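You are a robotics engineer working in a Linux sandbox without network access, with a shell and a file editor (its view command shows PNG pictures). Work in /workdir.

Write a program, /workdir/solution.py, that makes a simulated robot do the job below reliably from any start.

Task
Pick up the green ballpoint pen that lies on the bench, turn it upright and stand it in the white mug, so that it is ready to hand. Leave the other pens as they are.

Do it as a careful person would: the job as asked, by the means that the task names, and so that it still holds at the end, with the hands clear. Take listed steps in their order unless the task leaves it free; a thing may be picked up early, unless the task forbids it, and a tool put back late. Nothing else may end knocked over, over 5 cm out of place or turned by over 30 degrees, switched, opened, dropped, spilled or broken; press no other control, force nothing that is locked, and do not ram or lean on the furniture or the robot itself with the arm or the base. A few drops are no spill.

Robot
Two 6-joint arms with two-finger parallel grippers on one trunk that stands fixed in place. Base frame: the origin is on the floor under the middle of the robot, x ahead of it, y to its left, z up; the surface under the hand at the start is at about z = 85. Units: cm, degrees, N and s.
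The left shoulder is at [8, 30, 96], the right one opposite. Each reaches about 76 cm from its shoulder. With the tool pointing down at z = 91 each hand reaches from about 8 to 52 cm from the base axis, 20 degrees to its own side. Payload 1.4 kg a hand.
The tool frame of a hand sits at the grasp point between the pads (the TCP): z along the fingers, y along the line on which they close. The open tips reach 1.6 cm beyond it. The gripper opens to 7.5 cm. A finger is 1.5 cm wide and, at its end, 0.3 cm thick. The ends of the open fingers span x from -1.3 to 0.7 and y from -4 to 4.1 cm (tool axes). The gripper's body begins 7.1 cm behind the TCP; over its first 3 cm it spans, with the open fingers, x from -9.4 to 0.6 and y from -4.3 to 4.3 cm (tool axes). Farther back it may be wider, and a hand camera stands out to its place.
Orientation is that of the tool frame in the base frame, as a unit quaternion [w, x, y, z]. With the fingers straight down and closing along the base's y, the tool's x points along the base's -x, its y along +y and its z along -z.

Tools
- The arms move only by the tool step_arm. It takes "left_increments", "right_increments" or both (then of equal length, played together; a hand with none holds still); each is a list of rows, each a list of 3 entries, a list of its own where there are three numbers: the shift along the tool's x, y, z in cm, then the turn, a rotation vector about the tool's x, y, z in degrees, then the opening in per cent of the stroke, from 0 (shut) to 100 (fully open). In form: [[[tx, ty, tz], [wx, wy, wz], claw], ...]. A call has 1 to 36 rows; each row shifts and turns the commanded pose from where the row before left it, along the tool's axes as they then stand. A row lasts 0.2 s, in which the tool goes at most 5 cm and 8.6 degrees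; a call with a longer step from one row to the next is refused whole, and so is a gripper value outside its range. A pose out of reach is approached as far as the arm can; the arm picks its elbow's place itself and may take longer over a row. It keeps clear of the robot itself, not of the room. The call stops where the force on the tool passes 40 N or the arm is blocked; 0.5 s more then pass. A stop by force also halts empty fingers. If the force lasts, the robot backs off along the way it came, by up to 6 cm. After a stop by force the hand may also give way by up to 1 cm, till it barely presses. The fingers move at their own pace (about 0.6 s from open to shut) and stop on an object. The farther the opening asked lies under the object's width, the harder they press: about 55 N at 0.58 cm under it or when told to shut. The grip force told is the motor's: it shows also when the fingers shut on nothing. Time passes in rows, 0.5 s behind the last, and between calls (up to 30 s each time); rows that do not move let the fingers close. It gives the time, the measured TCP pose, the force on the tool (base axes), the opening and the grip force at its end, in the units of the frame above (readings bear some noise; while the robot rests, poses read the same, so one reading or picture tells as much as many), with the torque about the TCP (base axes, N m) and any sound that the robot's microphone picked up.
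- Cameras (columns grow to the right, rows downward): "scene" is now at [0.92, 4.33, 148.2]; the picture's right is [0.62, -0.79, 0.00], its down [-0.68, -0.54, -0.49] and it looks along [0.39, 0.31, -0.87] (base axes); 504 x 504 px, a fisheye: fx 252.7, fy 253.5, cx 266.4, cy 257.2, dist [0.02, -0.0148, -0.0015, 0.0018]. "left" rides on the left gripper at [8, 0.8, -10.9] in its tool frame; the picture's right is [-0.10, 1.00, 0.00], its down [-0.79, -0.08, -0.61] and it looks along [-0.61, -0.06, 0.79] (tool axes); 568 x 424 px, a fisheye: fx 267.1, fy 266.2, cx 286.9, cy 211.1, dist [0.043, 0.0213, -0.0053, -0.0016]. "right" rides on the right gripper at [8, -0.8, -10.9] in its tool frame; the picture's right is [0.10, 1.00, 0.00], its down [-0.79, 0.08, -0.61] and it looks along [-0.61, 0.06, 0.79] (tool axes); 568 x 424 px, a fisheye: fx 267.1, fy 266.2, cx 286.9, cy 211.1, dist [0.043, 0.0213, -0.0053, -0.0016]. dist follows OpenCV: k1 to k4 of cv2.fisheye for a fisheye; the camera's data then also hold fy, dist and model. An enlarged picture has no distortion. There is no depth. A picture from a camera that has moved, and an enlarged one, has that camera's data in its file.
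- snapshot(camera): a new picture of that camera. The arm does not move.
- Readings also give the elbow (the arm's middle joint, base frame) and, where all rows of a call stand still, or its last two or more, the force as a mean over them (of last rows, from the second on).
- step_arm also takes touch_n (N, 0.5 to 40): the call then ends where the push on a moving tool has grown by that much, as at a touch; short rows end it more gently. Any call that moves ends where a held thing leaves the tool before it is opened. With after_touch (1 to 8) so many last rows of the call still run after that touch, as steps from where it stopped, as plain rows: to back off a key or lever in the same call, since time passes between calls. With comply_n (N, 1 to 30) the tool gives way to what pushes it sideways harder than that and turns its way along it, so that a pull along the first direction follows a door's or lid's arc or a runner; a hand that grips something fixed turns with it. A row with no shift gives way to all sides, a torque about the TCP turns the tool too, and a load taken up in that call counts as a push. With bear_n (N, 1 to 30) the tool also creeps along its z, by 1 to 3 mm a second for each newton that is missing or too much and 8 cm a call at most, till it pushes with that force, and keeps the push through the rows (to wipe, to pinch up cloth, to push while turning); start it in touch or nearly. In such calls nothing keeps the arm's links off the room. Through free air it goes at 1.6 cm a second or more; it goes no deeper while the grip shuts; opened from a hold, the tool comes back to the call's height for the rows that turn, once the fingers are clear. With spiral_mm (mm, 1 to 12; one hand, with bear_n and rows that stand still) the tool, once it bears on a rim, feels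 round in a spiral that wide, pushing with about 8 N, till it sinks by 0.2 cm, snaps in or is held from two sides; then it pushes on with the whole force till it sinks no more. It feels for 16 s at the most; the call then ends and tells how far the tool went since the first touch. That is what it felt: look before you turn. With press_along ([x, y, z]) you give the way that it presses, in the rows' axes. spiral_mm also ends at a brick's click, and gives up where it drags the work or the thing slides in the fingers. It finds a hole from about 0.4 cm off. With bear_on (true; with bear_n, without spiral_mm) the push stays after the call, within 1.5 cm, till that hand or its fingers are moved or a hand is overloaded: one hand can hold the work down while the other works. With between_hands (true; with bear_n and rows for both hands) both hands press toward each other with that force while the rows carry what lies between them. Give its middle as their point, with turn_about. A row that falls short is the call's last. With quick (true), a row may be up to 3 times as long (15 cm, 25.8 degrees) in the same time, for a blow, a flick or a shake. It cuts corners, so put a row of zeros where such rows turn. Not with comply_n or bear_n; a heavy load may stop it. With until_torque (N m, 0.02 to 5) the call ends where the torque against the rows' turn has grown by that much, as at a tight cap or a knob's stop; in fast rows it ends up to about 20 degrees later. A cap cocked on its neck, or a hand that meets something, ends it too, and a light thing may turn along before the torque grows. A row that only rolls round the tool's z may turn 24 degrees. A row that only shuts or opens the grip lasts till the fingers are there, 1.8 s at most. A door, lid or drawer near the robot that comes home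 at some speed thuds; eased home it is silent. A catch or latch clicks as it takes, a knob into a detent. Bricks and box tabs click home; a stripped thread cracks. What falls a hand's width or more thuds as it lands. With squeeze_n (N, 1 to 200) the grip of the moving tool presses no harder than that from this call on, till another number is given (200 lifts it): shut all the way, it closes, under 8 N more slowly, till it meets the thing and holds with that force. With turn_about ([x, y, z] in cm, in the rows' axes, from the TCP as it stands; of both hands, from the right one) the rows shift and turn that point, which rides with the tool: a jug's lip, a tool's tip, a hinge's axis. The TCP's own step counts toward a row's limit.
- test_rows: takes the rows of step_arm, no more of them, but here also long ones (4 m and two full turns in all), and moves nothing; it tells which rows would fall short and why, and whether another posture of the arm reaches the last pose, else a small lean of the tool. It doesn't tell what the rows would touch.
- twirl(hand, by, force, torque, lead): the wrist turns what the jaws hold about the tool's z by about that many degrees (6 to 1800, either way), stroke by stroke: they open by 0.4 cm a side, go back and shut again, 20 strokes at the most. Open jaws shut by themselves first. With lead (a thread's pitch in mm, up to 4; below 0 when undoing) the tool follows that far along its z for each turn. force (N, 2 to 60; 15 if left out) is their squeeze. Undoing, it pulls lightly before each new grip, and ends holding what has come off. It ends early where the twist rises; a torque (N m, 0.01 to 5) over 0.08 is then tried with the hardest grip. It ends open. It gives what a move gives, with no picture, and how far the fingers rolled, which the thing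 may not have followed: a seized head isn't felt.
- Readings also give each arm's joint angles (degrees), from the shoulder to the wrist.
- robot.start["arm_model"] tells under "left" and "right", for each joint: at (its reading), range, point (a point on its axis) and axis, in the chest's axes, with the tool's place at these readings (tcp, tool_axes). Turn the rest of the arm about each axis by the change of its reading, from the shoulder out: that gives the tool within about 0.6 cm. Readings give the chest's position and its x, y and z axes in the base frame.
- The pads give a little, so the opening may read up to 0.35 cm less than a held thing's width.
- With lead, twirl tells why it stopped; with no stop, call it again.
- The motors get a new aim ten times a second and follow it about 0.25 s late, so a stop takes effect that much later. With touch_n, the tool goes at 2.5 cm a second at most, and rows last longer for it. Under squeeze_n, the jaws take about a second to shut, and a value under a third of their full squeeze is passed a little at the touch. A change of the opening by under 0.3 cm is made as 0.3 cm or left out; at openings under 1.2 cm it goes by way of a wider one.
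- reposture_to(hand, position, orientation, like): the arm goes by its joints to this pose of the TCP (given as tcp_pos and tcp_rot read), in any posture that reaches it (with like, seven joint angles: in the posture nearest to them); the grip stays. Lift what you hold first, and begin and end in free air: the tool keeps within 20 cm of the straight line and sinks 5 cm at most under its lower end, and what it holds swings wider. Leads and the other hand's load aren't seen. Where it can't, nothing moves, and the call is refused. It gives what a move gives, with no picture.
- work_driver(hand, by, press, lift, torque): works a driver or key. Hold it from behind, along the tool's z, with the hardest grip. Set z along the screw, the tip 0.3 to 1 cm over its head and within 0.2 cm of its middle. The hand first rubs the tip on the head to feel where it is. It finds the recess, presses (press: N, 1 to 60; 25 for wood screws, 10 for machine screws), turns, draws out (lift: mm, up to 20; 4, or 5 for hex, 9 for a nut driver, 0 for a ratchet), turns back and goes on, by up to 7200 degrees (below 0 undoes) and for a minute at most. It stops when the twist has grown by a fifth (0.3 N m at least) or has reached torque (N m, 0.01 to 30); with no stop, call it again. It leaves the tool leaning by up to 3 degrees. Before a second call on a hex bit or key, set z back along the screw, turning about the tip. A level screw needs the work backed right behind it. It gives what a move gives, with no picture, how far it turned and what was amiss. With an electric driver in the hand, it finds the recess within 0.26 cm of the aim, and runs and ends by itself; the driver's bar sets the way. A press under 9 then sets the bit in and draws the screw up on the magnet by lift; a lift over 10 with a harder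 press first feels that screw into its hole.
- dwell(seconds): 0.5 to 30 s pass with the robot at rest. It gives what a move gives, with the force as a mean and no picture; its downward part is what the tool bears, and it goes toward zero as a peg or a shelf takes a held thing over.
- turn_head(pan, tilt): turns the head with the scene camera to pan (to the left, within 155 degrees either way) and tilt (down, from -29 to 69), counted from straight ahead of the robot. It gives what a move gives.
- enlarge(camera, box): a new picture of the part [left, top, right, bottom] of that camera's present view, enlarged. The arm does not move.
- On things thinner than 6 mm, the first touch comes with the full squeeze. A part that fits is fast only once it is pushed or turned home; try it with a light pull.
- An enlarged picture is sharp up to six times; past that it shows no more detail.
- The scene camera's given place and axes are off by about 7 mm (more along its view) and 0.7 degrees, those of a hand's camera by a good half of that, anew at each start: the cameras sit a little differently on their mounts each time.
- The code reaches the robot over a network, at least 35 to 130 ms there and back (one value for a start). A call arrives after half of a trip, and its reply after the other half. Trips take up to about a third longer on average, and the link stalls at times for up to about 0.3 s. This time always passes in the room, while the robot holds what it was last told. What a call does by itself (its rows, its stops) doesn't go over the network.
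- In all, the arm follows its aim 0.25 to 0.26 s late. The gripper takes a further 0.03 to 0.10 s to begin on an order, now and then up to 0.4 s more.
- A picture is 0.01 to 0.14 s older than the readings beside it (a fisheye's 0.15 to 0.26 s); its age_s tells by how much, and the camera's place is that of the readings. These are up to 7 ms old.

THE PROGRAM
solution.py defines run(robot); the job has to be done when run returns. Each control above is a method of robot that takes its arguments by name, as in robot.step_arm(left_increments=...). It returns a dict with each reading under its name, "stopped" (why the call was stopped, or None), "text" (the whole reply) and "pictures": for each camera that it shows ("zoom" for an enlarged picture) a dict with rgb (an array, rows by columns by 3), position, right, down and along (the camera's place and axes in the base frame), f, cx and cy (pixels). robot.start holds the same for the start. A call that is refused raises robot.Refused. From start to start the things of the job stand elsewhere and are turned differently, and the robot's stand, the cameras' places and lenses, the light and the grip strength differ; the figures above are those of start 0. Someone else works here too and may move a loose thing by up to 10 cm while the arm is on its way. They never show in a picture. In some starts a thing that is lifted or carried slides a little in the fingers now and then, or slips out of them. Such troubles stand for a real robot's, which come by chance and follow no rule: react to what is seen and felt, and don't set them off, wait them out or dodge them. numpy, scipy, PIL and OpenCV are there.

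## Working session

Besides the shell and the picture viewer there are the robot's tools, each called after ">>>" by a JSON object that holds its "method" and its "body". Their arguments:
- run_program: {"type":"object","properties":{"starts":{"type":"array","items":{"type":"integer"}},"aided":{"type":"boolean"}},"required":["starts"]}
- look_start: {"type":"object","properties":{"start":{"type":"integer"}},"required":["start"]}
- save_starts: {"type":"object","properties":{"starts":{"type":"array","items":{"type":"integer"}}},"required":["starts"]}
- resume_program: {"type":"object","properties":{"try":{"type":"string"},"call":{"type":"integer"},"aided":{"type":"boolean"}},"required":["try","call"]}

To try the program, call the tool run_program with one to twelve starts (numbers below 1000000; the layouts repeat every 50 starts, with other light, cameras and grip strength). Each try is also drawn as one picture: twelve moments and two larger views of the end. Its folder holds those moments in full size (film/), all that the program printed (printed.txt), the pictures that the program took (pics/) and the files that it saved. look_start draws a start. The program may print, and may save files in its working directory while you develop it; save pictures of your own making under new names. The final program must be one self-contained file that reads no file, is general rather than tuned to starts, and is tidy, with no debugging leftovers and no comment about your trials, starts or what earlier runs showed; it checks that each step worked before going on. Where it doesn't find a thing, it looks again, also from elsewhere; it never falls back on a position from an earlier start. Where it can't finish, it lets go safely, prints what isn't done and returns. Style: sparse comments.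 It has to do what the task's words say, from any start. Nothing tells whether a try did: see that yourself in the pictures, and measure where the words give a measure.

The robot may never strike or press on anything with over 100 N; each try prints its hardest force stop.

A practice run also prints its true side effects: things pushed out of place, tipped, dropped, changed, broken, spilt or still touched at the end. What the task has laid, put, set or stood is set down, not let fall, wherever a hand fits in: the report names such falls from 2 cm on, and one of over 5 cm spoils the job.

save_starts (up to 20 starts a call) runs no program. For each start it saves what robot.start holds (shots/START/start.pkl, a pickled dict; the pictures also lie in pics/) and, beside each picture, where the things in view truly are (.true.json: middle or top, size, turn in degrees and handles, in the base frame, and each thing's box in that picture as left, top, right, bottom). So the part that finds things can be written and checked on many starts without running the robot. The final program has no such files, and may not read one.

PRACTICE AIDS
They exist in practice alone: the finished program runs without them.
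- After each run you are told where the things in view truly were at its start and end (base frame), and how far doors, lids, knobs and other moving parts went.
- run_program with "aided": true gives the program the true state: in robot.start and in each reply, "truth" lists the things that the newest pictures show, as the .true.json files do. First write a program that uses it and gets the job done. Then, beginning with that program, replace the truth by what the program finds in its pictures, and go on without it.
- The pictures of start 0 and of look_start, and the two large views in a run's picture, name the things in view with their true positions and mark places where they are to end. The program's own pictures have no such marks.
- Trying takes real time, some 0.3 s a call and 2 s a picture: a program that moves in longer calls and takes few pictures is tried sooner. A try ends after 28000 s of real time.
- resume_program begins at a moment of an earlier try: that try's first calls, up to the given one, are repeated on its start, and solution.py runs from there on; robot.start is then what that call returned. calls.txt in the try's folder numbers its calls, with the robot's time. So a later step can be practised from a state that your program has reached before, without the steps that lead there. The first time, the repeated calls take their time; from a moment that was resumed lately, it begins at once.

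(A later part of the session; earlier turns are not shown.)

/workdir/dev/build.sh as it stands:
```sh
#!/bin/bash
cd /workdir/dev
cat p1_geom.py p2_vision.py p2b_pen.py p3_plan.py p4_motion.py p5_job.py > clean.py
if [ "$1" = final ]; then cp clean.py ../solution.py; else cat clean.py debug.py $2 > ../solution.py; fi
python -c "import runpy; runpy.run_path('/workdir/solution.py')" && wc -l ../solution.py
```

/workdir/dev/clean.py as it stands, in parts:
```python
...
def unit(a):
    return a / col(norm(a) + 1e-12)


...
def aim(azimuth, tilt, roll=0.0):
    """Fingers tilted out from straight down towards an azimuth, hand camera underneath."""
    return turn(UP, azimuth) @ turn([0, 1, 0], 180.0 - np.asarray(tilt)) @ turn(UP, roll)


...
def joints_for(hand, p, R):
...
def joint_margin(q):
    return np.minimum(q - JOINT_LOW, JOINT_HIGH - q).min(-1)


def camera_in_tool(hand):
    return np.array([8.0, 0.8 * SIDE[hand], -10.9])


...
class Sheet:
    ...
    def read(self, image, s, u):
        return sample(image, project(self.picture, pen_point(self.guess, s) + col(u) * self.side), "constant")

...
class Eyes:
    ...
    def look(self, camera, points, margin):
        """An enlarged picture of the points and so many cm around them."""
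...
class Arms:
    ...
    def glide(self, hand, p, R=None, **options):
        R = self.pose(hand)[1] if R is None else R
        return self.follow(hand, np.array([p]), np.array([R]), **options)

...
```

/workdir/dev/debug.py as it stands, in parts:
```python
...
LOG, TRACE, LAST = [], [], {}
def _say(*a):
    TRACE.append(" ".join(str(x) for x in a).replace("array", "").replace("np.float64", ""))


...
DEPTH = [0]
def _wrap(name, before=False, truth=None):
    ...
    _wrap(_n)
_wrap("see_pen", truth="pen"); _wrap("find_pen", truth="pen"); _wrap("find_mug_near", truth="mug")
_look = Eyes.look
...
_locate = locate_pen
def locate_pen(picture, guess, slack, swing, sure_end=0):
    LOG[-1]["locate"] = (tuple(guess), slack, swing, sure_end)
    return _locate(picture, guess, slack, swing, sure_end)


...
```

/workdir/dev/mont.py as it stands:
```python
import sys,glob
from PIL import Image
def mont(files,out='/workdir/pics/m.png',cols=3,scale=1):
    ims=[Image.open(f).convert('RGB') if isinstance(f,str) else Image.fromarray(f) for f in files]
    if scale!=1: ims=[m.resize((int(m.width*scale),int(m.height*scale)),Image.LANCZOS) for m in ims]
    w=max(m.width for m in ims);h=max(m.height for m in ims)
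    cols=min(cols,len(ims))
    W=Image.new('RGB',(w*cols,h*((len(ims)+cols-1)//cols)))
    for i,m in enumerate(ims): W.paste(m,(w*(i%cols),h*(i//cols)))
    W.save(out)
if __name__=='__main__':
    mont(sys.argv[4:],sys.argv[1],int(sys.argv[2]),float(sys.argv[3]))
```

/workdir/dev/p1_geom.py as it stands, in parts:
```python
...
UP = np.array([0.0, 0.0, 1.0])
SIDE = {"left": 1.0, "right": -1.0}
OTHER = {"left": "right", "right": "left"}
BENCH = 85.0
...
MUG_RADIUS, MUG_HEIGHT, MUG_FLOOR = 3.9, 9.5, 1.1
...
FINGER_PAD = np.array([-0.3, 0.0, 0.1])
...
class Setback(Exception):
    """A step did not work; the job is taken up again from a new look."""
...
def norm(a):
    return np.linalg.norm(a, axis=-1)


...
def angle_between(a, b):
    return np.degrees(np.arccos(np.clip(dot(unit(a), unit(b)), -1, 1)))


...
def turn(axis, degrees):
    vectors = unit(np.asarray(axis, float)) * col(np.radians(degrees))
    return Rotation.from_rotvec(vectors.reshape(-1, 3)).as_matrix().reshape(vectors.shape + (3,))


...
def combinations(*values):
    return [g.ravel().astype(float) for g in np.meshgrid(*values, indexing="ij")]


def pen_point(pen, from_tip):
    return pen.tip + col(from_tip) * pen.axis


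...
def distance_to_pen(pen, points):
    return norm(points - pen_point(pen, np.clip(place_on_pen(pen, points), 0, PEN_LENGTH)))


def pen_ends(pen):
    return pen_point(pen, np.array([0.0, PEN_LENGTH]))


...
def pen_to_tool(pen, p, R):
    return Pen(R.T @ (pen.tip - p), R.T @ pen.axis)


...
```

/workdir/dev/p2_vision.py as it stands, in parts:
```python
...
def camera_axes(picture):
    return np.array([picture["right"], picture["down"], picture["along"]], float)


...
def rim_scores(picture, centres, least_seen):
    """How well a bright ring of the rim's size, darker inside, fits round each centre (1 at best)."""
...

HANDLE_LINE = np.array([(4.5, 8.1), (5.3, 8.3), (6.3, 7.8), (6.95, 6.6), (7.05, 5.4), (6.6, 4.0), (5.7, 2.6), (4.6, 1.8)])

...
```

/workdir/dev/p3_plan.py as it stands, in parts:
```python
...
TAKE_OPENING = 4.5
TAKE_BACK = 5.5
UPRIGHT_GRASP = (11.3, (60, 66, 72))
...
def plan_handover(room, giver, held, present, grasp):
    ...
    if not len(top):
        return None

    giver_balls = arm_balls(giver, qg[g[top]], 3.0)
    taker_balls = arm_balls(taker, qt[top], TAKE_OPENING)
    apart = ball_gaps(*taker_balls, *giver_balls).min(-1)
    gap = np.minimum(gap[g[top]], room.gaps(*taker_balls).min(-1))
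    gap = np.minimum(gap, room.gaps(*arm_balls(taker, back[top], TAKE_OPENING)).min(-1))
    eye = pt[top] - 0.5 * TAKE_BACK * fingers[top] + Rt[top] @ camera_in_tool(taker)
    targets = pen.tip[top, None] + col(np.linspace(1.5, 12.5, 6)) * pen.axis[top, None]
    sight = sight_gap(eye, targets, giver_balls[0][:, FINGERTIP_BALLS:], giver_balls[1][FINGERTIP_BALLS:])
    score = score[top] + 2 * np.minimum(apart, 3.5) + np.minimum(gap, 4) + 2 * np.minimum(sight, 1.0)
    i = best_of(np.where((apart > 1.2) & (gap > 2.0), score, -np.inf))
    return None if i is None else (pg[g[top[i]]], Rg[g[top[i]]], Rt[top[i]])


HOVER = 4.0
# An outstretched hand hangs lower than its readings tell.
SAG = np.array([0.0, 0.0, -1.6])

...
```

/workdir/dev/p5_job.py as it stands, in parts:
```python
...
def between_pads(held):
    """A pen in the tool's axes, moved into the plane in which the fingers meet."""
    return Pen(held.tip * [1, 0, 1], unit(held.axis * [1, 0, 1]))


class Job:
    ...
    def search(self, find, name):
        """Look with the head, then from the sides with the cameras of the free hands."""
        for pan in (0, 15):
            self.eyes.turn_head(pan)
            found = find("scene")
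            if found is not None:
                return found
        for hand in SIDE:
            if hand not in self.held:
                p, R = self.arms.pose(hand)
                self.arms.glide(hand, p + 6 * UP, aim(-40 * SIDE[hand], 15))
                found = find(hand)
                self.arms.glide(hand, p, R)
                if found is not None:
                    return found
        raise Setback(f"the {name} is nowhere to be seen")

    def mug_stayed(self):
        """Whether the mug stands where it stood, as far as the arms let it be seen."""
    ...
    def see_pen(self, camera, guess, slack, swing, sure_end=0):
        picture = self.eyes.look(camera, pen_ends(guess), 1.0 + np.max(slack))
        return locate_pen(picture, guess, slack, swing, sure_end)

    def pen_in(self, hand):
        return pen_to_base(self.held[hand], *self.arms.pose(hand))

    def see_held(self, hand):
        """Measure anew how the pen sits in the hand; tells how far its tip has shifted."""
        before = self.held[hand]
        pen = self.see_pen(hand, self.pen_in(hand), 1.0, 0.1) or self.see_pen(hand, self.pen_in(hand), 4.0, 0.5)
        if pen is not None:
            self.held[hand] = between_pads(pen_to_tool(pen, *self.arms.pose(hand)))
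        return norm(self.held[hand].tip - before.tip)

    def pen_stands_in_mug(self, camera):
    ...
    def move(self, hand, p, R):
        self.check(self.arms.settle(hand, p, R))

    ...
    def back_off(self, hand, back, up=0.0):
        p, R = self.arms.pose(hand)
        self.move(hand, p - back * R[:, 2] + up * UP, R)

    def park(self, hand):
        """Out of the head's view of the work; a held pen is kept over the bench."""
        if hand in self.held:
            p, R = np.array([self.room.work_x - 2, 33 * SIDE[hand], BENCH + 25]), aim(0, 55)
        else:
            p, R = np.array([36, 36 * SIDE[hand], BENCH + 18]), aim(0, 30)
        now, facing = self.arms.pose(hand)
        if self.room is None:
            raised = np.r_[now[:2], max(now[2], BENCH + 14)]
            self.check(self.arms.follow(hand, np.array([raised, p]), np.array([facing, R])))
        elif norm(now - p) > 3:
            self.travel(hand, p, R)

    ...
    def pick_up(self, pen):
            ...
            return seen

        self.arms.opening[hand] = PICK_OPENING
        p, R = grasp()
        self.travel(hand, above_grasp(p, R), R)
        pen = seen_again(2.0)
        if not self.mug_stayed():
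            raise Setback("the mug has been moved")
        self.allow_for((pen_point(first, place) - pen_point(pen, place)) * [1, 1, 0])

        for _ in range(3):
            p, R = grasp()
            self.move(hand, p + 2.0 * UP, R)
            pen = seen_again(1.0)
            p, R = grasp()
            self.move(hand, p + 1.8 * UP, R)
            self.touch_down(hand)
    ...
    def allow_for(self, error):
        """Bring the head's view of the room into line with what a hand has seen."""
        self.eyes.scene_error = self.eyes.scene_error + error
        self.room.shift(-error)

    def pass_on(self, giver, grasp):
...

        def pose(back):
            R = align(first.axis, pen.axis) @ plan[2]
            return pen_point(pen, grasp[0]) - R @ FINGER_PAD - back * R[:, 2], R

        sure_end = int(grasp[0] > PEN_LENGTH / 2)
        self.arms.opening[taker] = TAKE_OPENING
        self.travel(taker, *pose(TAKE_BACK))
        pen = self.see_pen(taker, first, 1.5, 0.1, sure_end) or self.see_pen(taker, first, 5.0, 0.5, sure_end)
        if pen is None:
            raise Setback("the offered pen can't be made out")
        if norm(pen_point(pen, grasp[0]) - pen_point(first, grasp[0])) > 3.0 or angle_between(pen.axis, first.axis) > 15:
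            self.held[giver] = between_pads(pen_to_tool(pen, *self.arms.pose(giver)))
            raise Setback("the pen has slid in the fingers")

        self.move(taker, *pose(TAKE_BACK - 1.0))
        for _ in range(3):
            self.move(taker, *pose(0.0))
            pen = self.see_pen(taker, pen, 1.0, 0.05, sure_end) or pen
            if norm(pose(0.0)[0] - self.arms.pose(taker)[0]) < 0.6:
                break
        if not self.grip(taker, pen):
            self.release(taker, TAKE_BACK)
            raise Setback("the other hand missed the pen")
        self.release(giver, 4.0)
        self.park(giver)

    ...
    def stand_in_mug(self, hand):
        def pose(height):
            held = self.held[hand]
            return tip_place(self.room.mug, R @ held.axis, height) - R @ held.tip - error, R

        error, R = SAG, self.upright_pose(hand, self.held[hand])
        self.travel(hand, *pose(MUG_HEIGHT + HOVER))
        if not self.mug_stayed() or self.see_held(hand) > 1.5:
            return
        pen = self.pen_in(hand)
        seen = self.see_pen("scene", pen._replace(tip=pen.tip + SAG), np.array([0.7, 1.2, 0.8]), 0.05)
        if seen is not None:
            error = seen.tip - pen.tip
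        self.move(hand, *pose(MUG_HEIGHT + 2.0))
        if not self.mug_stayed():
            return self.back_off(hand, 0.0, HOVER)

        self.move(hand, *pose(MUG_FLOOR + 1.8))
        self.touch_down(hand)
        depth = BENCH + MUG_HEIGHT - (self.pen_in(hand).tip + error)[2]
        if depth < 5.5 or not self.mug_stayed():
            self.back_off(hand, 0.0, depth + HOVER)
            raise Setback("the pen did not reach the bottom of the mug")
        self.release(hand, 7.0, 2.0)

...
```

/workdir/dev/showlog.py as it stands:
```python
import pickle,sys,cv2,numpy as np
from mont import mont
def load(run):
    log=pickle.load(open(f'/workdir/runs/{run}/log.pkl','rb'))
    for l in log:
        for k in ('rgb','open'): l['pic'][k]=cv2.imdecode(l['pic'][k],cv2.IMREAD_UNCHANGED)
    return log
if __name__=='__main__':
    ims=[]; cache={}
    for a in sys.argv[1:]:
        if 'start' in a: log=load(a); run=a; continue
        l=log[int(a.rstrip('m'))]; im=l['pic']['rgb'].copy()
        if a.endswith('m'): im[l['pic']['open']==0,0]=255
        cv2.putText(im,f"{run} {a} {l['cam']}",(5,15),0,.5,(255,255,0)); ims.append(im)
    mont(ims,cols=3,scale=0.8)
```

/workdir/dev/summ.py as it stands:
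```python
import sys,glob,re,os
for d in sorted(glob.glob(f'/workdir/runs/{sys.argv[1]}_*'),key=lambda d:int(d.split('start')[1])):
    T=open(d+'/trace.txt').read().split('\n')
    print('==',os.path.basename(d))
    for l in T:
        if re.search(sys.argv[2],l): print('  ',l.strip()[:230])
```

View /workdir/runs/011_start7/film.png

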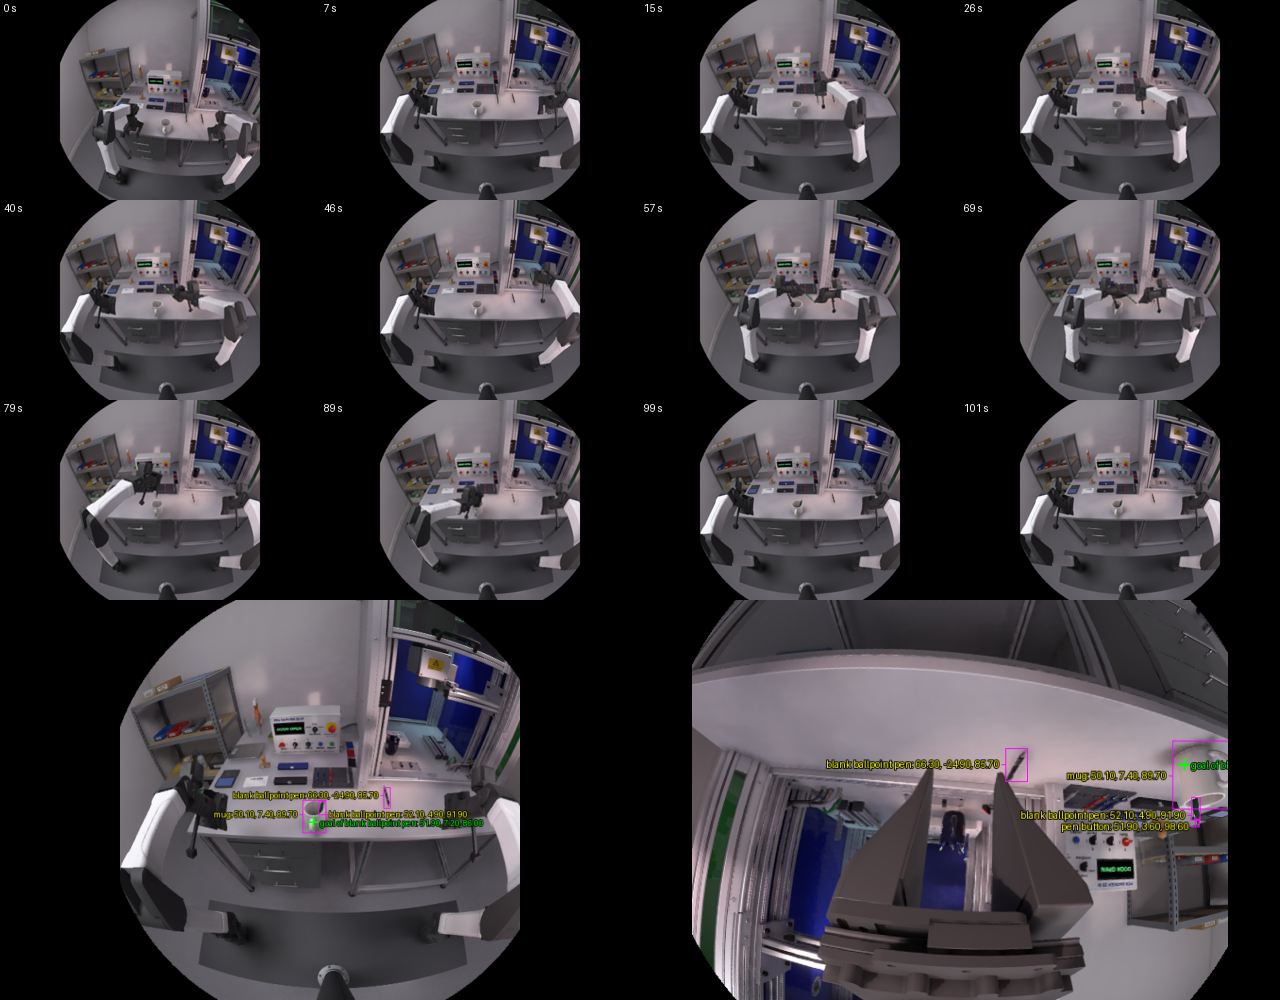

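```bash
cd /workdir/dev; cat > t13.py <<'E'
from clean import *
np.set_printoptions(precision=1,suppress=True,linewidth=200)
for p in ([38,34,110],[40,32,112],[38,32,113],[40,34,114]):
  for az,tilt in ((-45,35),(-50,40),(-55,45),(-50,30)):
    R=aim(az,tilt); p=np.array(p,float)
    q=joints_for('left',p,R); eye=p+R@camera_in_tool('left'); along=R@np.array([-.61,-.06,.79]); down=R@np.array([-.79,-.08,-.61]); right=R@np.array([-.1,1,0])
    out=[]
    for m in ([41,3],[65,3],[41,-27],[65,-27]):
        d=unit(np.array([*m,94.5])-eye); out.append((np.degrees(np.arctan2(d@right,d@along)).round(),np.degrees(np.arcsin(d@down)).round(),np.degrees(np.arcsin(-d[2])).round()))
    print(p,az,tilt,q,joint_margin(q).round(),eye,np.array(out).tolist())
E
python t13.py
```

```text
[ 38.  34. 110.] -45 35 [ 16.6   3.9  74.5  83.2 -30.3  56.5] 5.0 [ 29.5  43.6 114.3] [[-24.0, -8.0, 25.0], [-0.0, -3.0, 20.0], [-31.0, 1.0, 15.0], [-14.0, 4.0, 14.0]]
[ 38.  34. 110.] -50 40 [ 19.5   3.9  75.8  84.  -37.   64. ] 4.0 [ 30.2  44.6 113.2] [[-21.0, -10.0, 24.0], [3.0, -7.0, 19.0], [-27.0, -2.0, 14.0], [-10.0, -0.0, 13.0]]
[ 38.  34. 110.] -55 45 [ 22.4   5.2  75.8  86.8 -43.6  72.5] 1.0 [ 31.   45.4 112.1] [[-19.0, -13.0, 22.0], [6.0, -11.0, 18.0], [-24.0, -5.0, 14.0], [-7.0, -4.0, 12.0]]
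[ 38.  34. 110.] -50 30 [ 14.5   8.4  67.9  89.8 -26.8  61.2] -2.0 [ 30.7  44.  115.4] [[-20.0, -4.0, 26.0], [4.0, 1.0, 21.0], [-27.0, 5.0, 16.0], [-10.0, 8.0, 15.0]]
[ 40.  32. 112.] -45 35 [ 11.9   9.   63.9  86.2 -28.7  51.5] 2.0 [ 31.5  41.6 116.3] [[-25.0, -12.0, 29.0], [-1.0, -6.0, 23.0], [-32.0, -1.0, 17.0], [-15.0, 2.0, 16.0]]
[ 40.  32. 112.] -50 40 [ 14.7   8.2  66.2  85.9 -35.5  58.3] 2.0 [ 32.2  42.6 115.2] [[-23.0, -14.0, 27.0], [2.0, -10.0, 22.0], [-28.0, -4.0, 16.0], [-11.0, -2.0, 15.0]]
[ 40.  32. 112.] -55 45 [ 17.5   8.7  67.1  87.5 -42.4  66. ] 1.0 [ 33.   43.4 114.1] [[-21.0, -17.0, 25.0], [6.0, -14.0, 21.0], [-25.0, -7.0, 15.0], [-7.0, -6.0, 14.0]]
[ 40.  32. 112.] -50 30 [ 10.1  14.5  55.2  94.2 -25.7  56.4] -6.0 [ 32.7  42.  117.4] [[-22.0, -8.0, 30.0], [3.0, -2.0, 24.0], [-28.0, 3.0, 18.0], [-10.0, 6.0, 17.0]]
[ 38.  32. 113.] -45 35 [ 12.7   5.9  64.7  88.9 -29.   52.3] -1.0 [ 29.5  41.6 117.3] [[-23.0, -12.0, 30.0], [1.0, -6.0, 24.0], [-30.0, -1.0, 18.0], [-13.0, 1.0, 16.0]]
[ 38.  32. 113.] -50 40 [ 15.7   5.3  66.8  88.9 -35.9  59.5] -1.0 [ 30.2  42.6 116.2] [[-20.0, -15.0, 28.0], [4.0, -10.0, 22.0], [-27.0, -4.0, 17.0], [-10.0, -3.0, 16.0]]
[ 38.  32. 113.] -55 45 [ 18.7   5.9  67.7  90.8 -42.7  67.6] -3.0 [ 31.   43.4 115.1] [[-18.0, -18.0, 26.0], [7.0, -14.0, 21.0], [-23.0, -8.0, 16.0], [-6.0, -7.0, 15.0]]
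[ 38.  32. 113.] -50 30 [ 10.7  11.2  56.6  96.4 -25.9  57.1] -8.0 [ 30.7  42.  118.4] [[-19.0, -8.0, 31.0], [5.0, -3.0, 25.0], [-26.0, 3.0, 19.0], [-9.0, 6.0, 17.0]]
[ 40.  34. 114.] -45 35 [ 15.5  14.5  51.2  95.3 -30.   55.4] -7.0 [ 31.5  43.6 118.3] [[-26.0, -13.0, 30.0], [-2.0, -7.0, 24.0], [-32.0, -2.0, 18.0], [-15.0, 1.0, 17.0]]
[ 40.  34. 114.] -50 40 [ 18.3  13.8  53.6  95.4 -36.7  62.5] -7.0 [ 32.2  44.6 117.2] [[-24.0, -15.0, 28.0], [1.0, -11.0, 23.0], [-29.0, -5.0, 17.0], [-12.0, -3.0, 16.0]]
[ 40.  34. 114.] -55 45 [ 21.   14.6  54.1  97.7 -43.3  70.6] -10.0 [ 33.   45.4 116.1] [[-21.0, -18.0, 27.0], [4.0, -15.0, 22.0], [-25.0, -8.0, 16.0], [-8.0, -7.0, 15.0]]
[ 40.  34. 114.] -50 30 [ 13.6  21.4  39.5 104.7 -26.6  60.2] -17.0 [ 32.7  44.  119.4] [[-22.0, -9.0, 31.0], [2.0, -3.0, 26.0], [-28.0, 2.0, 19.0], [-11.0, 5.0, 18.0]]
```

```bash
cd /workdir/dev; sed -i 's/for p in (.*):/for p in ([44,30,114],[46,30,117],[44,32,119]):/; s/for az,tilt in .*/for az,tilt in ((-30,50),(-35,55),(-35,60),(-40,60),(-35,65)):/' t13.py; python t13.py
```

```text
[ 44.  30. 114.] -30 50 [  9.7   0.2  77.5  59.7 -29.3  28. ] 28.0 [ 32.7  37.4 114.9] [[-44.0, -25.0, 30.0], [-15.0, -20.0, 23.0], [-50.0, -12.0, 17.0], [-31.0, -11.0, 16.0]]
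[ 44.  30. 114.] -35 55 [ 12.5  -1.6  81.9  55.7 -37.2  32.1] 32.0 [ 33.4  38.4 113.7] [[-42.0, -27.0, 28.0], [-12.0, -24.0, 22.0], [-47.0, -15.0, 16.0], [-27.0, -15.0, 15.0]]
[ 44.  30. 114.] -35 60 [ 14.1  -5.2  88.9  47.8 -40.9  30. ] 40.0 [ 33.4  38.4 112.5] [[-45.0, -29.0, 26.0], [-13.0, -27.0, 21.0], [-48.0, -17.0, 15.0], [-28.0, -18.0, 14.0]]
[ 44.  30. 114.] -40 60 [ 15.4  -2.4  85.3  52.6 -45.5  36. ] 35.0 [ 34.2  39.3 112.5] [[-41.0, -29.0, 26.0], [-9.0, -27.0, 21.0], [-44.0, -17.0, 15.0], [-24.0, -19.0, 14.0]]
[ 44.  30. 114.] -35 65 [ 15.7  -8.6  95.7  39.3 -44.5  27.3] 43.0 [ 33.6  38.3 111.4] [[-47.0, -31.0, 25.0], [-14.0, -31.0, 20.0], [-50.0, -19.0, 14.0], [-30.0, -22.0, 13.0]]
[ 46.  30. 117.] -30 50 [  9.    8.7  60.4  68.1 -28.9  27.5] 20.0 [ 34.7  37.4 117.9] [[-47.0, -29.0, 34.0], [-17.0, -23.0, 27.0], [-51.0, -15.0, 20.0], [-32.0, -14.0, 18.0]]
[ 46.  30. 117.] -35 55 [ 11.7   6.1  66.3  63.2 -36.6  31.4] 25.0 [ 35.4  38.4 116.7] [[-46.0, -30.0, 32.0], [-14.0, -27.0, 26.0], [-49.0, -17.0, 19.0], [-29.0, -17.0, 17.0]]
[ 46.  30. 117.] -35 60 [ 13.2   1.6  74.9  54.4 -40.2  29.2] 34.0 [ 35.4  38.4 115.5] [[-49.0, -32.0, 30.0], [-15.0, -31.0, 25.0], [-50.0, -19.0, 18.0], [-30.0, -20.0, 16.0]]
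[ 46.  30. 117.] -40 60 [ 14.5   4.7  70.7  59.4 -44.8  35. ] 29.0 [ 36.2  39.3 115.5] [[-45.0, -32.0, 30.0], [-12.0, -31.0, 24.0], [-46.0, -19.0, 18.0], [-26.0, -21.0, 16.0]]
[ 46.  30. 117.] -35 65 [ 14.7  -2.4  83.   45.1 -43.7  26.5] 43.0 [ 35.6  38.3 114.4] [[-51.0, -34.0, 29.0], [-17.0, -34.0, 23.0], [-52.0, -21.0, 17.0], [-32.0, -24.0, 16.0]]
[ 44.  32. 119.] -30 50 [ 13.4   9.4  53.3  76.4 -31.8  31.3] 12.0 [ 32.7  39.4 119.9] [[-45.0, -29.0, 34.0], [-17.0, -24.0, 28.0], [-50.0, -16.0, 21.0], [-31.0, -14.0, 19.0]]
[ 44.  32. 119.] -35 55 [ 16.2   6.8  59.3  72.1 -39.7  35.6] 16.0 [ 33.4  40.4 118.7] [[-44.0, -31.0, 32.0], [-14.0, -28.0, 26.0], [-47.0, -18.0, 20.0], [-28.0, -18.0, 18.0]]
[ 44.  32. 119.] -35 60 [ 17.9   2.   68.6  63.2 -43.7  33.5] 25.0 [ 33.4  40.4 117.5] [[-46.0, -33.0, 31.0], [-15.0, -31.0, 25.0], [-49.0, -20.0, 19.0], [-30.0, -21.0, 17.0]]
[ 44.  32. 119.] -40 60 [ 19.1   5.6  63.5  69.2 -48.   39.8] 19.0 [ 34.2  41.3 117.5] [[-42.0, -33.0, 31.0], [-11.0, -32.0, 25.0], [-44.0, -21.0, 19.0], [-25.0, -22.0, 17.0]]
[ 44.  32. 119.] -35 65 [ 19.5  -2.3  77.1  54.  -47.6  30.7] 34.0 [ 33.6  40.3 116.4] [[-49.0, -35.0, 30.0], [-17.0, -35.0, 24.0], [-51.0, -22.0, 18.0], [-31.0, -25.0, 16.0]]
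```

```bash
cd /workdir/dev; python - <<'E'
import re
def sub(f,a,b):
    s=open(f).read(); assert s.count(a)==1,(f,a,s.count(a)); open(f,'w').write(s.replace(a,b))
sub('p1_geom.py','''def pen_point(pen, from_tip):''','''def nearest_to_lines(eyes, points, guess):
    """The point on the lines of sight through the points; the guess decides what they leave open."""
    across = [np.eye(3) - np.outer(d, d) for d in unit(np.reshape(points, (-1, 3)) - np.reshape(eyes, (-1, 3)))]
    across, points = across + [0.02 * np.eye(3)], [*points, guess]
    return np.linalg.solve(sum(across), sum(A @ p for A, p in zip(across, points)))


def pen_point(pen, from_tip):''')
sub('p2_vision.py','''HANDLE_LINE = ''','''def aimed_by_mug(picture, mug):
    """The picture with its camera's aim set right, so that the mug shows where it is known to be."""
    rim = mug.centre + MUG_HEIGHT * UP
    for reach, step, rolls in ((0.15, 0.002, (-4, 0, 4)), (0.004, 0.0005, (-2, -1, 0, 1, 2))):
        across, down = combinations(*[picture["f"] * np.arange(-reach, reach, step)] * 2)
        options = []
        for roll in rolls:
            axes = camera_axes(picture) @ turn(rim - picture["position"], roll)
            rolled = dict(picture, **dict(zip(("right", "down", "along"), axes)))
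            scores = rim_scores(dict(rolled, cx=picture["cx"] + across, cy=picture["cy"] + down), mug.centre, 0.65)
            i = np.argmax(scores)
            options.append((scores[i], dict(rolled, cx=picture["cx"] + across[i], cy=picture["cy"] + down[i])))
        score, picture = max(options, key=lambda option: option[0])
    return picture if score > 0.5 else None


HANDLE_LINE = ''')
sub('p3_plan.py','TAKE_BACK = 5.5','TAKE_BACK = 8.0')
sub('p3_plan.py','HOVER = 4.0','HOVER = 5.0')
sub('p3_plan.py','SAG = np.array([0.0, 0.0, -1.6])','SAG = np.array([0.0, 0.0, -0.7])')
sub('p3_plan.py','eye = pt[top] - 0.5 * TAKE_BACK * fingers[top]','eye = pt[top] - 4.0 * fingers[top]')
sub('p5_job.py','''        for hand in SIDE:
            if hand not in self.held:
                p, R = self.arms.pose(hand)
                self.arms.glide(hand, p + 6 * UP, aim(-40 * SIDE[hand], 15))
                found = find(hand)
                self.arms.glide(hand, p, R)
                if found is not None:
                    return found
''','''        for hand in SIDE:
            found = None if hand in self.held else find(hand)
            if found is not None:
                return found
''')
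sub('p5_job.py','''pen_ends(guess), 1.0 + np.max(slack))''','''pen_ends(guess), 1.0 + 2.0 * np.max(slack))''')
sub('p5_job.py','''        pen = self.see_pen(hand, self.pen_in(hand), 1.0, 0.1) or self.see_pen(hand, self.pen_in(hand), 4.0, 0.5)
        if pen is not None:
            self.held[hand] = between_pads(pen_to_tool(pen, *self.arms.pose(hand)))
        return norm(self.held[hand].tip - before.tip)
''','''        for slack, swing in ((1.0, 0.1), (3.0, 0.4)):
            pen = self.see_pen(hand, self.pen_in(hand), slack, swing)
            held = pen and pen_to_tool(pen, *self.arms.pose(hand))
            if held and distance_to_pen(held, FINGER_PAD) < 2.0:
                self.held[hand] = between_pads(held)
                break
        return norm(self.held[hand].tip - before.tip)

    def see_tip(self, hand, guess):
        """Where the tip is in relation to the mug, as the head and the free hand see it."""
        pen, eyes, tips = self.pen_in(hand)._replace(tip=guess), [], []
        for camera in ("scene", OTHER[hand]):
            points = np.vstack([pen_ends(pen), self.room.mug.centre + MUG_HEIGHT * UP])
            picture = self.eyes.look(camera, points, 5.0 if camera == "scene" else 11.0)
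            if camera != "scene":
                picture = aimed_by_mug(picture, self.room.mug)
            seen = picture and locate_pen(picture, pen, 1.5, 0.07)
            if seen:
                eyes.append(picture["position"])
                tips.append(seen.tip)
        if not tips:
            raise Setback("the pen can't be made out over the mug")
        return nearest_to_lines(eyes, tips, guess)
''')
sub('p5_job.py','''        """Out of the head's view of the work; a held pen is kept over the bench."""''','''        """Out of the head's view of the work; a held pen stays over the bench, a free hand looks on."""''')
sub('p5_job.py','''np.array([36, 36 * SIDE[hand], BENCH + 18]), aim(0, 30)''','''np.array([44, 31 * SIDE[hand], BENCH + 30]), aim(-42 * SIDE[hand], 50)''')
sub('p5_job.py','''        self.allow_for((pen_point(first, place)''','''        self.allow_for(0.5 * (pen_point(first, place)''')
sub('p5_job.py','''        pen = self.see_pen(taker, first, 1.5, 0.1, sure_end) or self.see_pen(taker, first, 5.0, 0.5, sure_end)''','''        pen = self.see_pen(taker, first, 2.0, 0.12, sure_end) or self.see_pen(taker, first, 5.0, 0.5, sure_end)''')
sub('p5_job.py','''grasp[0])) > 3.0 or angle_between(pen.axis, first.axis) > 15:''','''grasp[0])) > 6.0 or angle_between(pen.axis, first.axis) > 20:''')
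sub('p5_job.py','''        self.move(taker, *pose(TAKE_BACK - 1.0))
        for _ in range(3):
            self.move(taker, *pose(0.0))
            pen = self.see_pen(taker, pen, 1.0, 0.05, sure_end) or pen
''','''        self.move(taker, *pose(TAKE_BACK - 1.0))
        for back in (3.5, 0.0, 0.0, 0.0):
            self.move(taker, *pose(back))
            pen = self.see_pen(taker, pen, 1.0, 0.05, sure_end) or pen
''')
sub('p5_job.py','''        pen = self.pen_in(hand)
        seen = self.see_pen("scene", pen._replace(tip=pen.tip + SAG), np.array([0.7, 1.2, 0.8]), 0.05)
        if seen is not None:
            error = seen.tip - pen.tip
        self.move(hand, *pose(MUG_HEIGHT + 2.0))
        if not self.mug_stayed():
            return self.back_off(hand, 0.0, HOVER)

        self.move(hand, *pose(MUG_FLOOR + 1.8))
''','''        for height in (MUG_HEIGHT + 2.5, MUG_HEIGHT + 1.5):
            tip = self.pen_in(hand).tip
            error = self.see_tip(hand, tip + error) - tip
            self.move(hand, *pose(height))
        if not self.mug_stayed():
            return self.back_off(hand, 0.0, HOVER)

        self.move(hand, *pose(MUG_FLOOR + 2.0))
''')
sub('debug.py','''_wrap("see_pen", truth="pen");''','''_wrap("see_tip", truth="pen"); _wrap("see_pen", truth="pen");''')
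sub('debug.py','''    return _locate(picture, guess, slack, swing, sure_end)
''','''    r = _locate(picture, guess, slack, swing, sure_end)
    if DEPTH[0] and TRACE and r is None:
        _say("        locate: none, pic", len(LOG) - 1)
    return r


_aimed = aimed_by_mug


def aimed_by_mug(picture, mug):
    LOG[-1]["aimed"] = mug.centre
    t = time.process_time()
    r = _aimed(picture, mug)
    _say("        aimed:", r and ((r["cx"] - picture["cx"]) / r["f"] * 57.3, (r["cy"] - picture["cy"]) / r["f"] * 57.3, rim_scores(r, mug.centre[None], 0.65)), "pic", len(LOG) - 1, "cpu", time.process_time() - t)
    return r
''')
E
./build.sh
```

```text
1314 ../solution.py
```

>>> {"method": "run_program", "body": {"starts": [8,10,12,13], "aided": true}}

```text
start 8: the program ran to its end; ended at 89 s after 81 calls; force stops 0; side effects: none; picture: runs/012_start8/film.png
truly, at the start (base frame, cm): blank ballpoint pen middle [60.6, -5.1, 85.8], turned 85.0 degrees; mug middle [57.9, 17.1, 89.7], turned -108.0 degrees; blank ballpoint pen middle [61.3, -19.9, 85.7], turned -90.0 degrees; pen case lid middle [71.8, 26.0, 86.9], turned to -0.0 degrees (shut 0.0, open 100.0); pen case middle [72.0, 26.0, 85.8], turned -90.0 degrees; index card middle [73.0, 45.0, 85.1], turned -86.0 degrees; blank ballpoint pen middle [74.9, 12.6, 86.2], turned -90.0 degrees; top drawer unit drawer middle [67.0, 37.0, 58.8], slid to 0.0 (shut 0.0, open 45.5); blank ballpoint pen middle [74.9, 9.6, 86.2], turned -90.0 degrees; blank ballpoint pen middle [74.9, 6.4, 86.2], turned 90.0 degrees; pen tray middle [75.5, 5.0, 85.5], turned -90.0 degrees; pen case lid middle [83.8, 26.5, 86.9], turned to -0.0 degrees (shut 0.0, open 100.0); pen case middle [84.0, 26.5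, 85.8], turned -90.0 degrees
truly, at the end (base frame, cm): blank ballpoint pen middle [60.7, 18.7, 91.9], turned 75.0 degrees; mug middle [57.9, 17.1, 89.7], turned -108.0 degrees; pen button middle [62.3, 19.6, 98.6], slid to -0.0 (shut 0.0, open 0.5); blank ballpoint pen middle [61.3, -19.9, 85.7], turned -90.0 degrees; pen case lid middle [71.8, 26.0, 86.9], turned to -0.0 degrees (shut 0.0, open 100.0); pen case middle [72.0, 26.0, 85.8], turned -90.0 degrees
truly, parts that move: pen case lid turns from 0 (shut) to 100 (open) degrees: -0 at the start, -0 to -0 on the way, -0 at the end; top drawer unit drawer slides from 0 (shut) to 455 (open) mm: 0 at the start, 0 to 0 on the way, 0 at the end; pen case lid turns from 0 (shut) to 100 (open) degrees: -0 at the start, -0 to -0 on the way, -0 at the end; pen case lid turns from 0 (shut) to 100 (open) degrees: -0 at the start, -0 to -0 on the way, -0 at the end; pen button slides from 0 (shut) to 5 (open) mm: -0 at the start, -0 to -0 on the way, -0 at the end; emergency stop slides from 0 (shut) to 8 (open) mm: 0 at the start, 0 to 0 on the way, 0 at the end; start button slides from 0 (shut) to 5 (open) mm: -0 at the start, -0 to -0 on the way, -0 at the end; program dial turns from -50 (shut) to 50 (open) degrees: 0 at the start, 0 to 0 on the way, 0 at the end
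The green pen stands in the white mug.

start 10: the program ran to its end; ended at 97 s after 96 calls; force stops 0; side effects: none; picture: runs/012_start10/film.png
truly, at the start (base frame, cm): blank ballpoint pen middle [65.6, -15.1, 85.8], turned 85.0 degrees; mug middle [53.7, 17.4, 89.7], turned 124.0 degrees; blank ballpoint pen middle [66.3, -29.9, 85.7], turned -90.0 degrees; index card middle [78.0, 35.0, 85.1], turned -86.0 degrees; pen case lid middle [76.8, 16.0, 86.9], turned to -0.0 degrees (shut 0.0, open 100.0); pen case middle [77.0, 16.0, 85.8], turned -90.0 degrees; top drawer unit drawer middle [72.0, 27.0, 58.8], slid to 0.0 (shut 0.0, open 45.5); blank ballpoint pen middle [79.9, -12.4, 86.2], turned -90.0 degrees
truly, at the end (base frame, cm): blank ballpoint pen middle [56.7, 14.8, 92.0], turned -24.0 degrees; mug middle [53.6, 17.4, 89.7], turned 124.0 degrees; pen button middle [57.9, 13.8, 98.7], slid to -0.0 (shut 0.0, open 0.5); blank ballpoint pen middle [66.3, -29.9, 85.7], turned -90.0 degrees
truly, parts that move: pen case lid turns from 0 (shut) to 100 (open) degrees: -0 at the start, -0 to -0 on the way, -0 at the end; top drawer unit drawer slides from 0 (shut) to 455 (open) mm: 0 at the start, 0 to 0 on the way, 0 at the end; pen button slides from 0 (shut) to 5 (open) mm: -0 at the start, -0 to -0 on the way, -0 at the end; pen case lid turns from 0 (shut) to 100 (open) degrees: -0 at the start, -0 to -0 on the way, -0 at the end; emergency stop slides from 0 (shut) to 8 (open) mm: 0 at the start, 0 to 0 on the way, 0 at the end; start button slides from 0 (shut) to 5 (open) mm: -0 at the start, -0 to -0 on the way, -0 at the end; pen case lid turns from 0 (shut) to 100 (open) degrees: -0 at the start, -0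 to -0 on the way, -0 at the end; program dial turns from -50 (shut) to 50 (open) degrees: 0 at the start, 0 to 0 on the way, 0 at the end
Starting afresh: the mug has gone from its place.
The green pen stands in the white mug.

start 12: the program ran to its end; ended at 82 s after 78 calls; force stops 0; side effects: none; picture: runs/012_start12/film.png
truly, at the start (base frame, cm): blank ballpoint pen middle [60.6, -10.1, 85.8], turned 85.0 degrees; mug middle [57.1, 22.5, 89.7], turned -60.0 degrees; blank ballpoint pen middle [61.3, -24.9, 85.7], turned -90.0 degrees; pen case lid middle [71.8, 21.0, 86.9], turned to -0.0 degrees (shut 0.0, open 100.0); pen case middle [72.0, 21.0, 85.8], turned -90.0 degrees; index card middle [73.0, 40.0, 85.1], turned -86.0 degrees; top drawer unit drawer middle [67.0, 32.0, 58.8], slid to 0.0 (shut 0.0, open 45.5); blank ballpoint pen middle [74.9, 7.6, 86.2], turned -90.0 degrees; blank ballpoint pen middle [74.9, -7.4, 86.2], turned -90.0 degrees; blank ballpoint pen middle [74.9, 4.6, 86.2], turned -90.0 degrees; ink pad middle [76.0, 58.0, 85.8], turned -90.0 degrees; pen case lid middle [83.8, 21.5, 86.9], turned to -0.0 degrees (shut 0.0, open 100.0)
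truly, at the end (base frame, cm): blank ballpoint pen middle [58.8, 23.5, 92.0], turned 77.0 degrees; mug middle [57.1, 22.5, 89.7], turned -60.0 degrees; pen button middle [60.0, 23.5, 98.7], slid to -0.0 (shut 0.0, open 0.5); blank ballpoint pen middle [61.3, -24.9, 85.7], turned -90.0 degrees; pen case lid middle [71.8, 21.0, 86.9], turned to -0.0 degrees (shut 0.0, open 100.0); pen case middle [72.0, 21.0, 85.8], turned -90.0 degrees; index card middle [73.0, 40.0, 85.1], turned -86.0 degrees
truly, parts that move: pen case lid turns from 0 (shut) to 100 (open) degrees: -0 at the start, -0 to -0 on the way, -0 at the end; top drawer unit drawer slides from 0 (shut) to 455 (open) mm: 0 at the start, 0 to 0 on the way, 0 at the end; pen case lid turns from 0 (shut) to 100 (open) degrees: -0 at the start, -0 to -0 on the way, -0 at the end; pen case lid turns from 0 (shut) to 100 (open) degrees: -0 at the start, -0 to -0 on the way, -0 at the end; pen button slides from 0 (shut) to 5 (open) mm: -0 at the start, -0 to -0 on the way, -0 at the end; emergency stop slides from 0 (shut) to 8 (open) mm: 0 at the start, 0 to 0 on the way, 0 at the end; start button slides from 0 (shut) to 5 (open) mm: -0 at the start, -0 to -0 on the way, -0 at the end; program dial turns from -50 (shut) to 50 (open) degrees: 0 at the start, 0 to 0 on the way, 0 at the end
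The green pen stands in the white mug.

start 13: the program ran to its end; ended at 93 s after 87 calls; force stops 0; side effects: none; picture: runs/012_start13/film.png
truly, at the start (base frame, cm): blank ballpoint pen middle [60.6, -5.1, 85.8], turned 85.0 degrees; mug middle [48.9, 4.9, 89.7], turned 49.0 degrees; blank ballpoint pen middle [61.3, -19.9, 85.7], turned -90.0 degrees; pen case lid middle [71.8, 26.0, 86.9], turned to -0.0 degrees (shut 0.0, open 100.0); pen case middle [72.0, 26.0, 85.8], turned -90.0 degrees; blank ballpoint pen middle [74.9, 12.6, 86.2], turned -90.0 degrees; top drawer unit drawer middle [67.0, 37.0, 58.8], slid to 0.0 (shut 0.0, open 45.5); blank ballpoint pen middle [74.9, 9.6, 86.2], turned -90.0 degrees; blank ballpoint pen middle [74.9, 6.4, 86.2], turned 90.0 degrees; pen tray middle [75.5, 5.0, 85.5], turned -90.0 degrees; pen case lid middle [83.8, 26.5, 86.9], turned to -0.0 degrees (shut 0.0, open 100.0); pen case middle [84.0, 26.5, 85.8], turned -90.0 degrees
truly, at the end (base frame, cm): blank ballpoint pen middle [48.2, 1.1, 91.9], turned 34.0 degrees; mug middle [48.9, 5.0, 89.7], turned 48.0 degrees; pen button middle [48.4, -0.2, 98.6], slid to -0.0 (shut 0.0, open 0.5); blank ballpoint pen middle [61.3, -19.9, 85.7], turned -90.0 degrees; pen case lid middle [71.8, 26.0, 86.9], turned to -0.0 degrees (shut 0.0, open 100.0); pen case middle [72.0, 26.0, 85.8], turned -90.0 degrees; index card middle [73.0, 45.0, 85.1], turned -86.0 degrees
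truly, parts that move: pen case lid turns from 0 (shut) to 100 (open) degrees: -0 at the start, -0 to -0 on the way, -0 at the end; top drawer unit drawer slides from 0 (shut) to 455 (open) mm: 0 at the start, 0 to 0 on the way, 0 at the end; pen case lid turns from 0 (shut) to 100 (open) degrees: -0 at the start, -0 to -0 on the way, -0 at the end; pen case lid turns from 0 (shut) to 100 (open) degrees: -0 at the start, -0 to -0 on the way, -0 at the end; pen button slides from 0 (shut) to 5 (open) mm: -0 at the start, -0 to -0 on the way, -0 at the end; emergency stop slides from 0 (shut) to 8 (open) mm: 0 at the start, 0 to 0 on the way, 0 at the end; start button slides from 0 (shut) to 5 (open) mm: -0 at the start, -0 to -0 on the way, -0 at the end; program dial turns from -50 (shut) to 50 (open) degrees: 0 at the start, 0 to 0 on the way, 0 at the end
The green pen stands in the white mug.
```

```bash
cd /workdir/dev; python summ.py 012 'aimed|see_tip|locate|! |STOPPED|SOUND'; grep -B12 -A3 'gone' ../runs/012_start10/trace.txt | head -30 | cut -c1-220
```

```text
== 012_start8
   aimed: ((2.23470000000001), (-1.2319499999999899), ([0.72])) pic 18 cpu 0.3806595859999997
   see_tip left [59.55 18.59 99.29] -> [ 59.8   17.88 101.74] | true ([ 59.3  17.9 108.1], [0.07 0.01 1.  ]) pic 18
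   aimed: ((2.2347000000000103), (-1.231949999999993), ([0.71])) pic 20 cpu 0.3847885900000003
   see_tip left [59.5  18.64 97.11] -> [59.36 18.61 97.23] | true ([ 59.   18.8 103.5], [0.06 0.01 1.  ]) pic 20
== 012_start10
   ! mug_stayed the mug has gone from its place
   ! attempt the mug has gone from its place
   aimed: ((0.9168000000000083), (-1.060049999999993), ([0.95])) pic 25 cpu 0.33682706000000007
   see_tip left [54.73 15.25 99.64] -> [52.52 15.61 99.95] | true ([ 53.5  15.8 106.4], [ 0.12 -0.06  0.99]) pic 25
   aimed: ((0.9168000000000087), (-1.06004999999999), ([0.94])) pic 27 cpu 0.3591954880000001
   see_tip left [54.56 15.08 97.1 ] -> [54.47 14.92 97.14] | true ([ 55.6  15.1 103.5], [ 0.12 -0.06  0.99]) pic 27
== 012_start12
   aimed: ((1.0027500000000087), (1.5757500000000093), ([0.86])) pic 18 cpu 0.34308288099999995
   see_tip left [56.62 23.07 99.55] -> [56.45 22.5  99.21] | true ([ 57.3  23.2 105.7], [0.16 0.03 0.99]) pic 18
   aimed: ((1.002750000000009), (1.5471000000000081), ([0.88])) pic 20 cpu 0.36929626399999993
   see_tip left [56.6  23.11 97.21] -> [56.55 23.03 97.36] | true ([ 57.5  23.8 103.7], [0.15 0.03 0.99]) pic 20
== 012_start13
   aimed: ((3.352050000000011), (-2.979599999999995), ([0.67])) pic 18 cpu 0.35225455399999994
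   see_tip left [49.65  3.29 99.22] -> [ 51.29   3.57 100.59] | true ([ 49.9   2.7 107.1], [ 0.06 -0.06  1.  ]) pic 18
   aimed: ((4.240200000000011), (-2.6357999999999935), ([0.67])) pic 20 cpu 0.34363356299999914
   see_tip left [49.28  3.37 97.04] -> [49.47  3.47 96.81] | true ([ 47.9   2.6 103.6], [ 0.06 -0.06  1.  ]) pic 20
    move left [ 62.6    6.05 100.77] err [ 0.05 -0.06 -0.03] w 4.49 F [-7.6, 1.9, -1.5]  call 42
    see_pen left Pen(c [59.99  3.14 98.17] ax [0.58 0.6  0.55]) -> Pen(c [59.91  3.06 98.24] ax [0.58 0.6  0.55]) | true ([58.1  3.9 98.7], [0.62 0.59 0.51]) pic 12
    grip left [ 62.49   5.9  100.94]  w 0.99 F [-7.0, 1.0, 0.4] Pen(c [4.23 0.   2.03] ax [-0.91 -0.   -0.41]) call 44
      move right [54.36 -0.61 98.8 ] err [ 0.07 -0.    0.22] w 3.36 F [4.8, 2.9, -0.7]  call 47
    release right [54.36 -0.61 98.8 ]  w 3.36 F [4.8, 2.9, -0.7]  call 47
    > park right call 47 t 53.1
      > travel right [ 44. -31. 115.] R(z [ 0.57  0.51 -0.64] y [-0.67  0.74  0.  ]) call 47 t 53.1
        move right [ 43.97 -30.87 115.07] err [-0.03  0.13  0.07] w 3.36 F [5.1, -3.6, 6.8]  call 50
    find_mug_near scene [53.98 15.49 85.  ] -> None | true ([54.76 15.82 85.  ], 124.0) pic 13
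    find_mug_near scene [54.  15.3 85. ] -> None | true ([54.76 15.82 85.  ], 124.0) pic 15
    find_mug_near scene [ 79.5 -39.6  85. ] -> None | true ([54.76 15.82 85.  ], 124.0) pic 16
    find_mug_near scene [ 79.2 -34.8  85. ] -> None | true ([54.76 15.82 85.  ], 124.0) pic 17
  ! mug_stayed the mug has gone from its place
! attempt the mug has gone from its place
> attempt call 55 t 58.4
  > park right call 55 t 58.4
  > park left call 55 t 58.4
```

```bash
cd /workdir/dev; python showlog.py 012_start8 18 012_start10 25 13m 012_start12 18 012_start13 18 20; python summ.py 012 'find_mug_near' | head -50 | cut -c1-150 | grep -E '==|pic 1$|pic 1[5-9]'
```

```text
== 012_start8
   find_mug_near scene [59.1 18.3 85. ] -> Mug([59.25 18.45] [-108. -105.]) | true ([58.49 18.91 85.  ], -108.0) pic 1
   find_mug_near scene [58.73 18.74 85.  ] -> Mug([58.73 18.74] [-108. -105.]) | true ([58.49 18.91 85.  ], -108.0) pic 15
== 012_start10
   find_mug_near scene [53.7 15.6 85. ] -> Mug([53.7  15.67] [123. 126.]) | true ([54.76 15.82 85.  ], 124.0) pic 1
   find_mug_near scene [54.  15.3 85. ] -> None | true ([54.76 15.82 85.  ], 124.0) pic 15
   find_mug_near scene [ 79.5 -39.6  85. ] -> None | true ([54.76 15.82 85.  ], 124.0) pic 16
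   find_mug_near scene [ 79.2 -34.8  85. ] -> None | true ([54.76 15.82 85.  ], 124.0) pic 17
   find_mug_near scene [54.  15.6 85. ] -> Mug([53.96 15.49] [123. 126. 129.]) | true ([54.76 15.82 85.  ], 124.0) pic 19
== 012_start12
   find_mug_near scene [55.5 22.8 85. ] -> Mug([55.69 22.84] [-60.]) | true ([56.15 24.15 85.  ], -60.0) pic 1
   find_mug_near scene [56.1  23.07 85.  ] -> Mug([56.06 23.07] [-63. -60.]) | true ([56.15 24.15 85.  ], -60.0) pic 15
== 012_start13
   find_mug_near scene [49.5  4.8 85. ] -> Mug([49.72  4.72] [42. 45. 48. 51.]) | true ([47.65  3.47 85.  ], 49.0) pic 1
   find_mug_near scene [48.77  3.65 85.  ] -> Mug([48.77  3.65] [42. 45. 48. 51.]) | true ([47.65  3.47 85.  ], 49.0) pic 15
```

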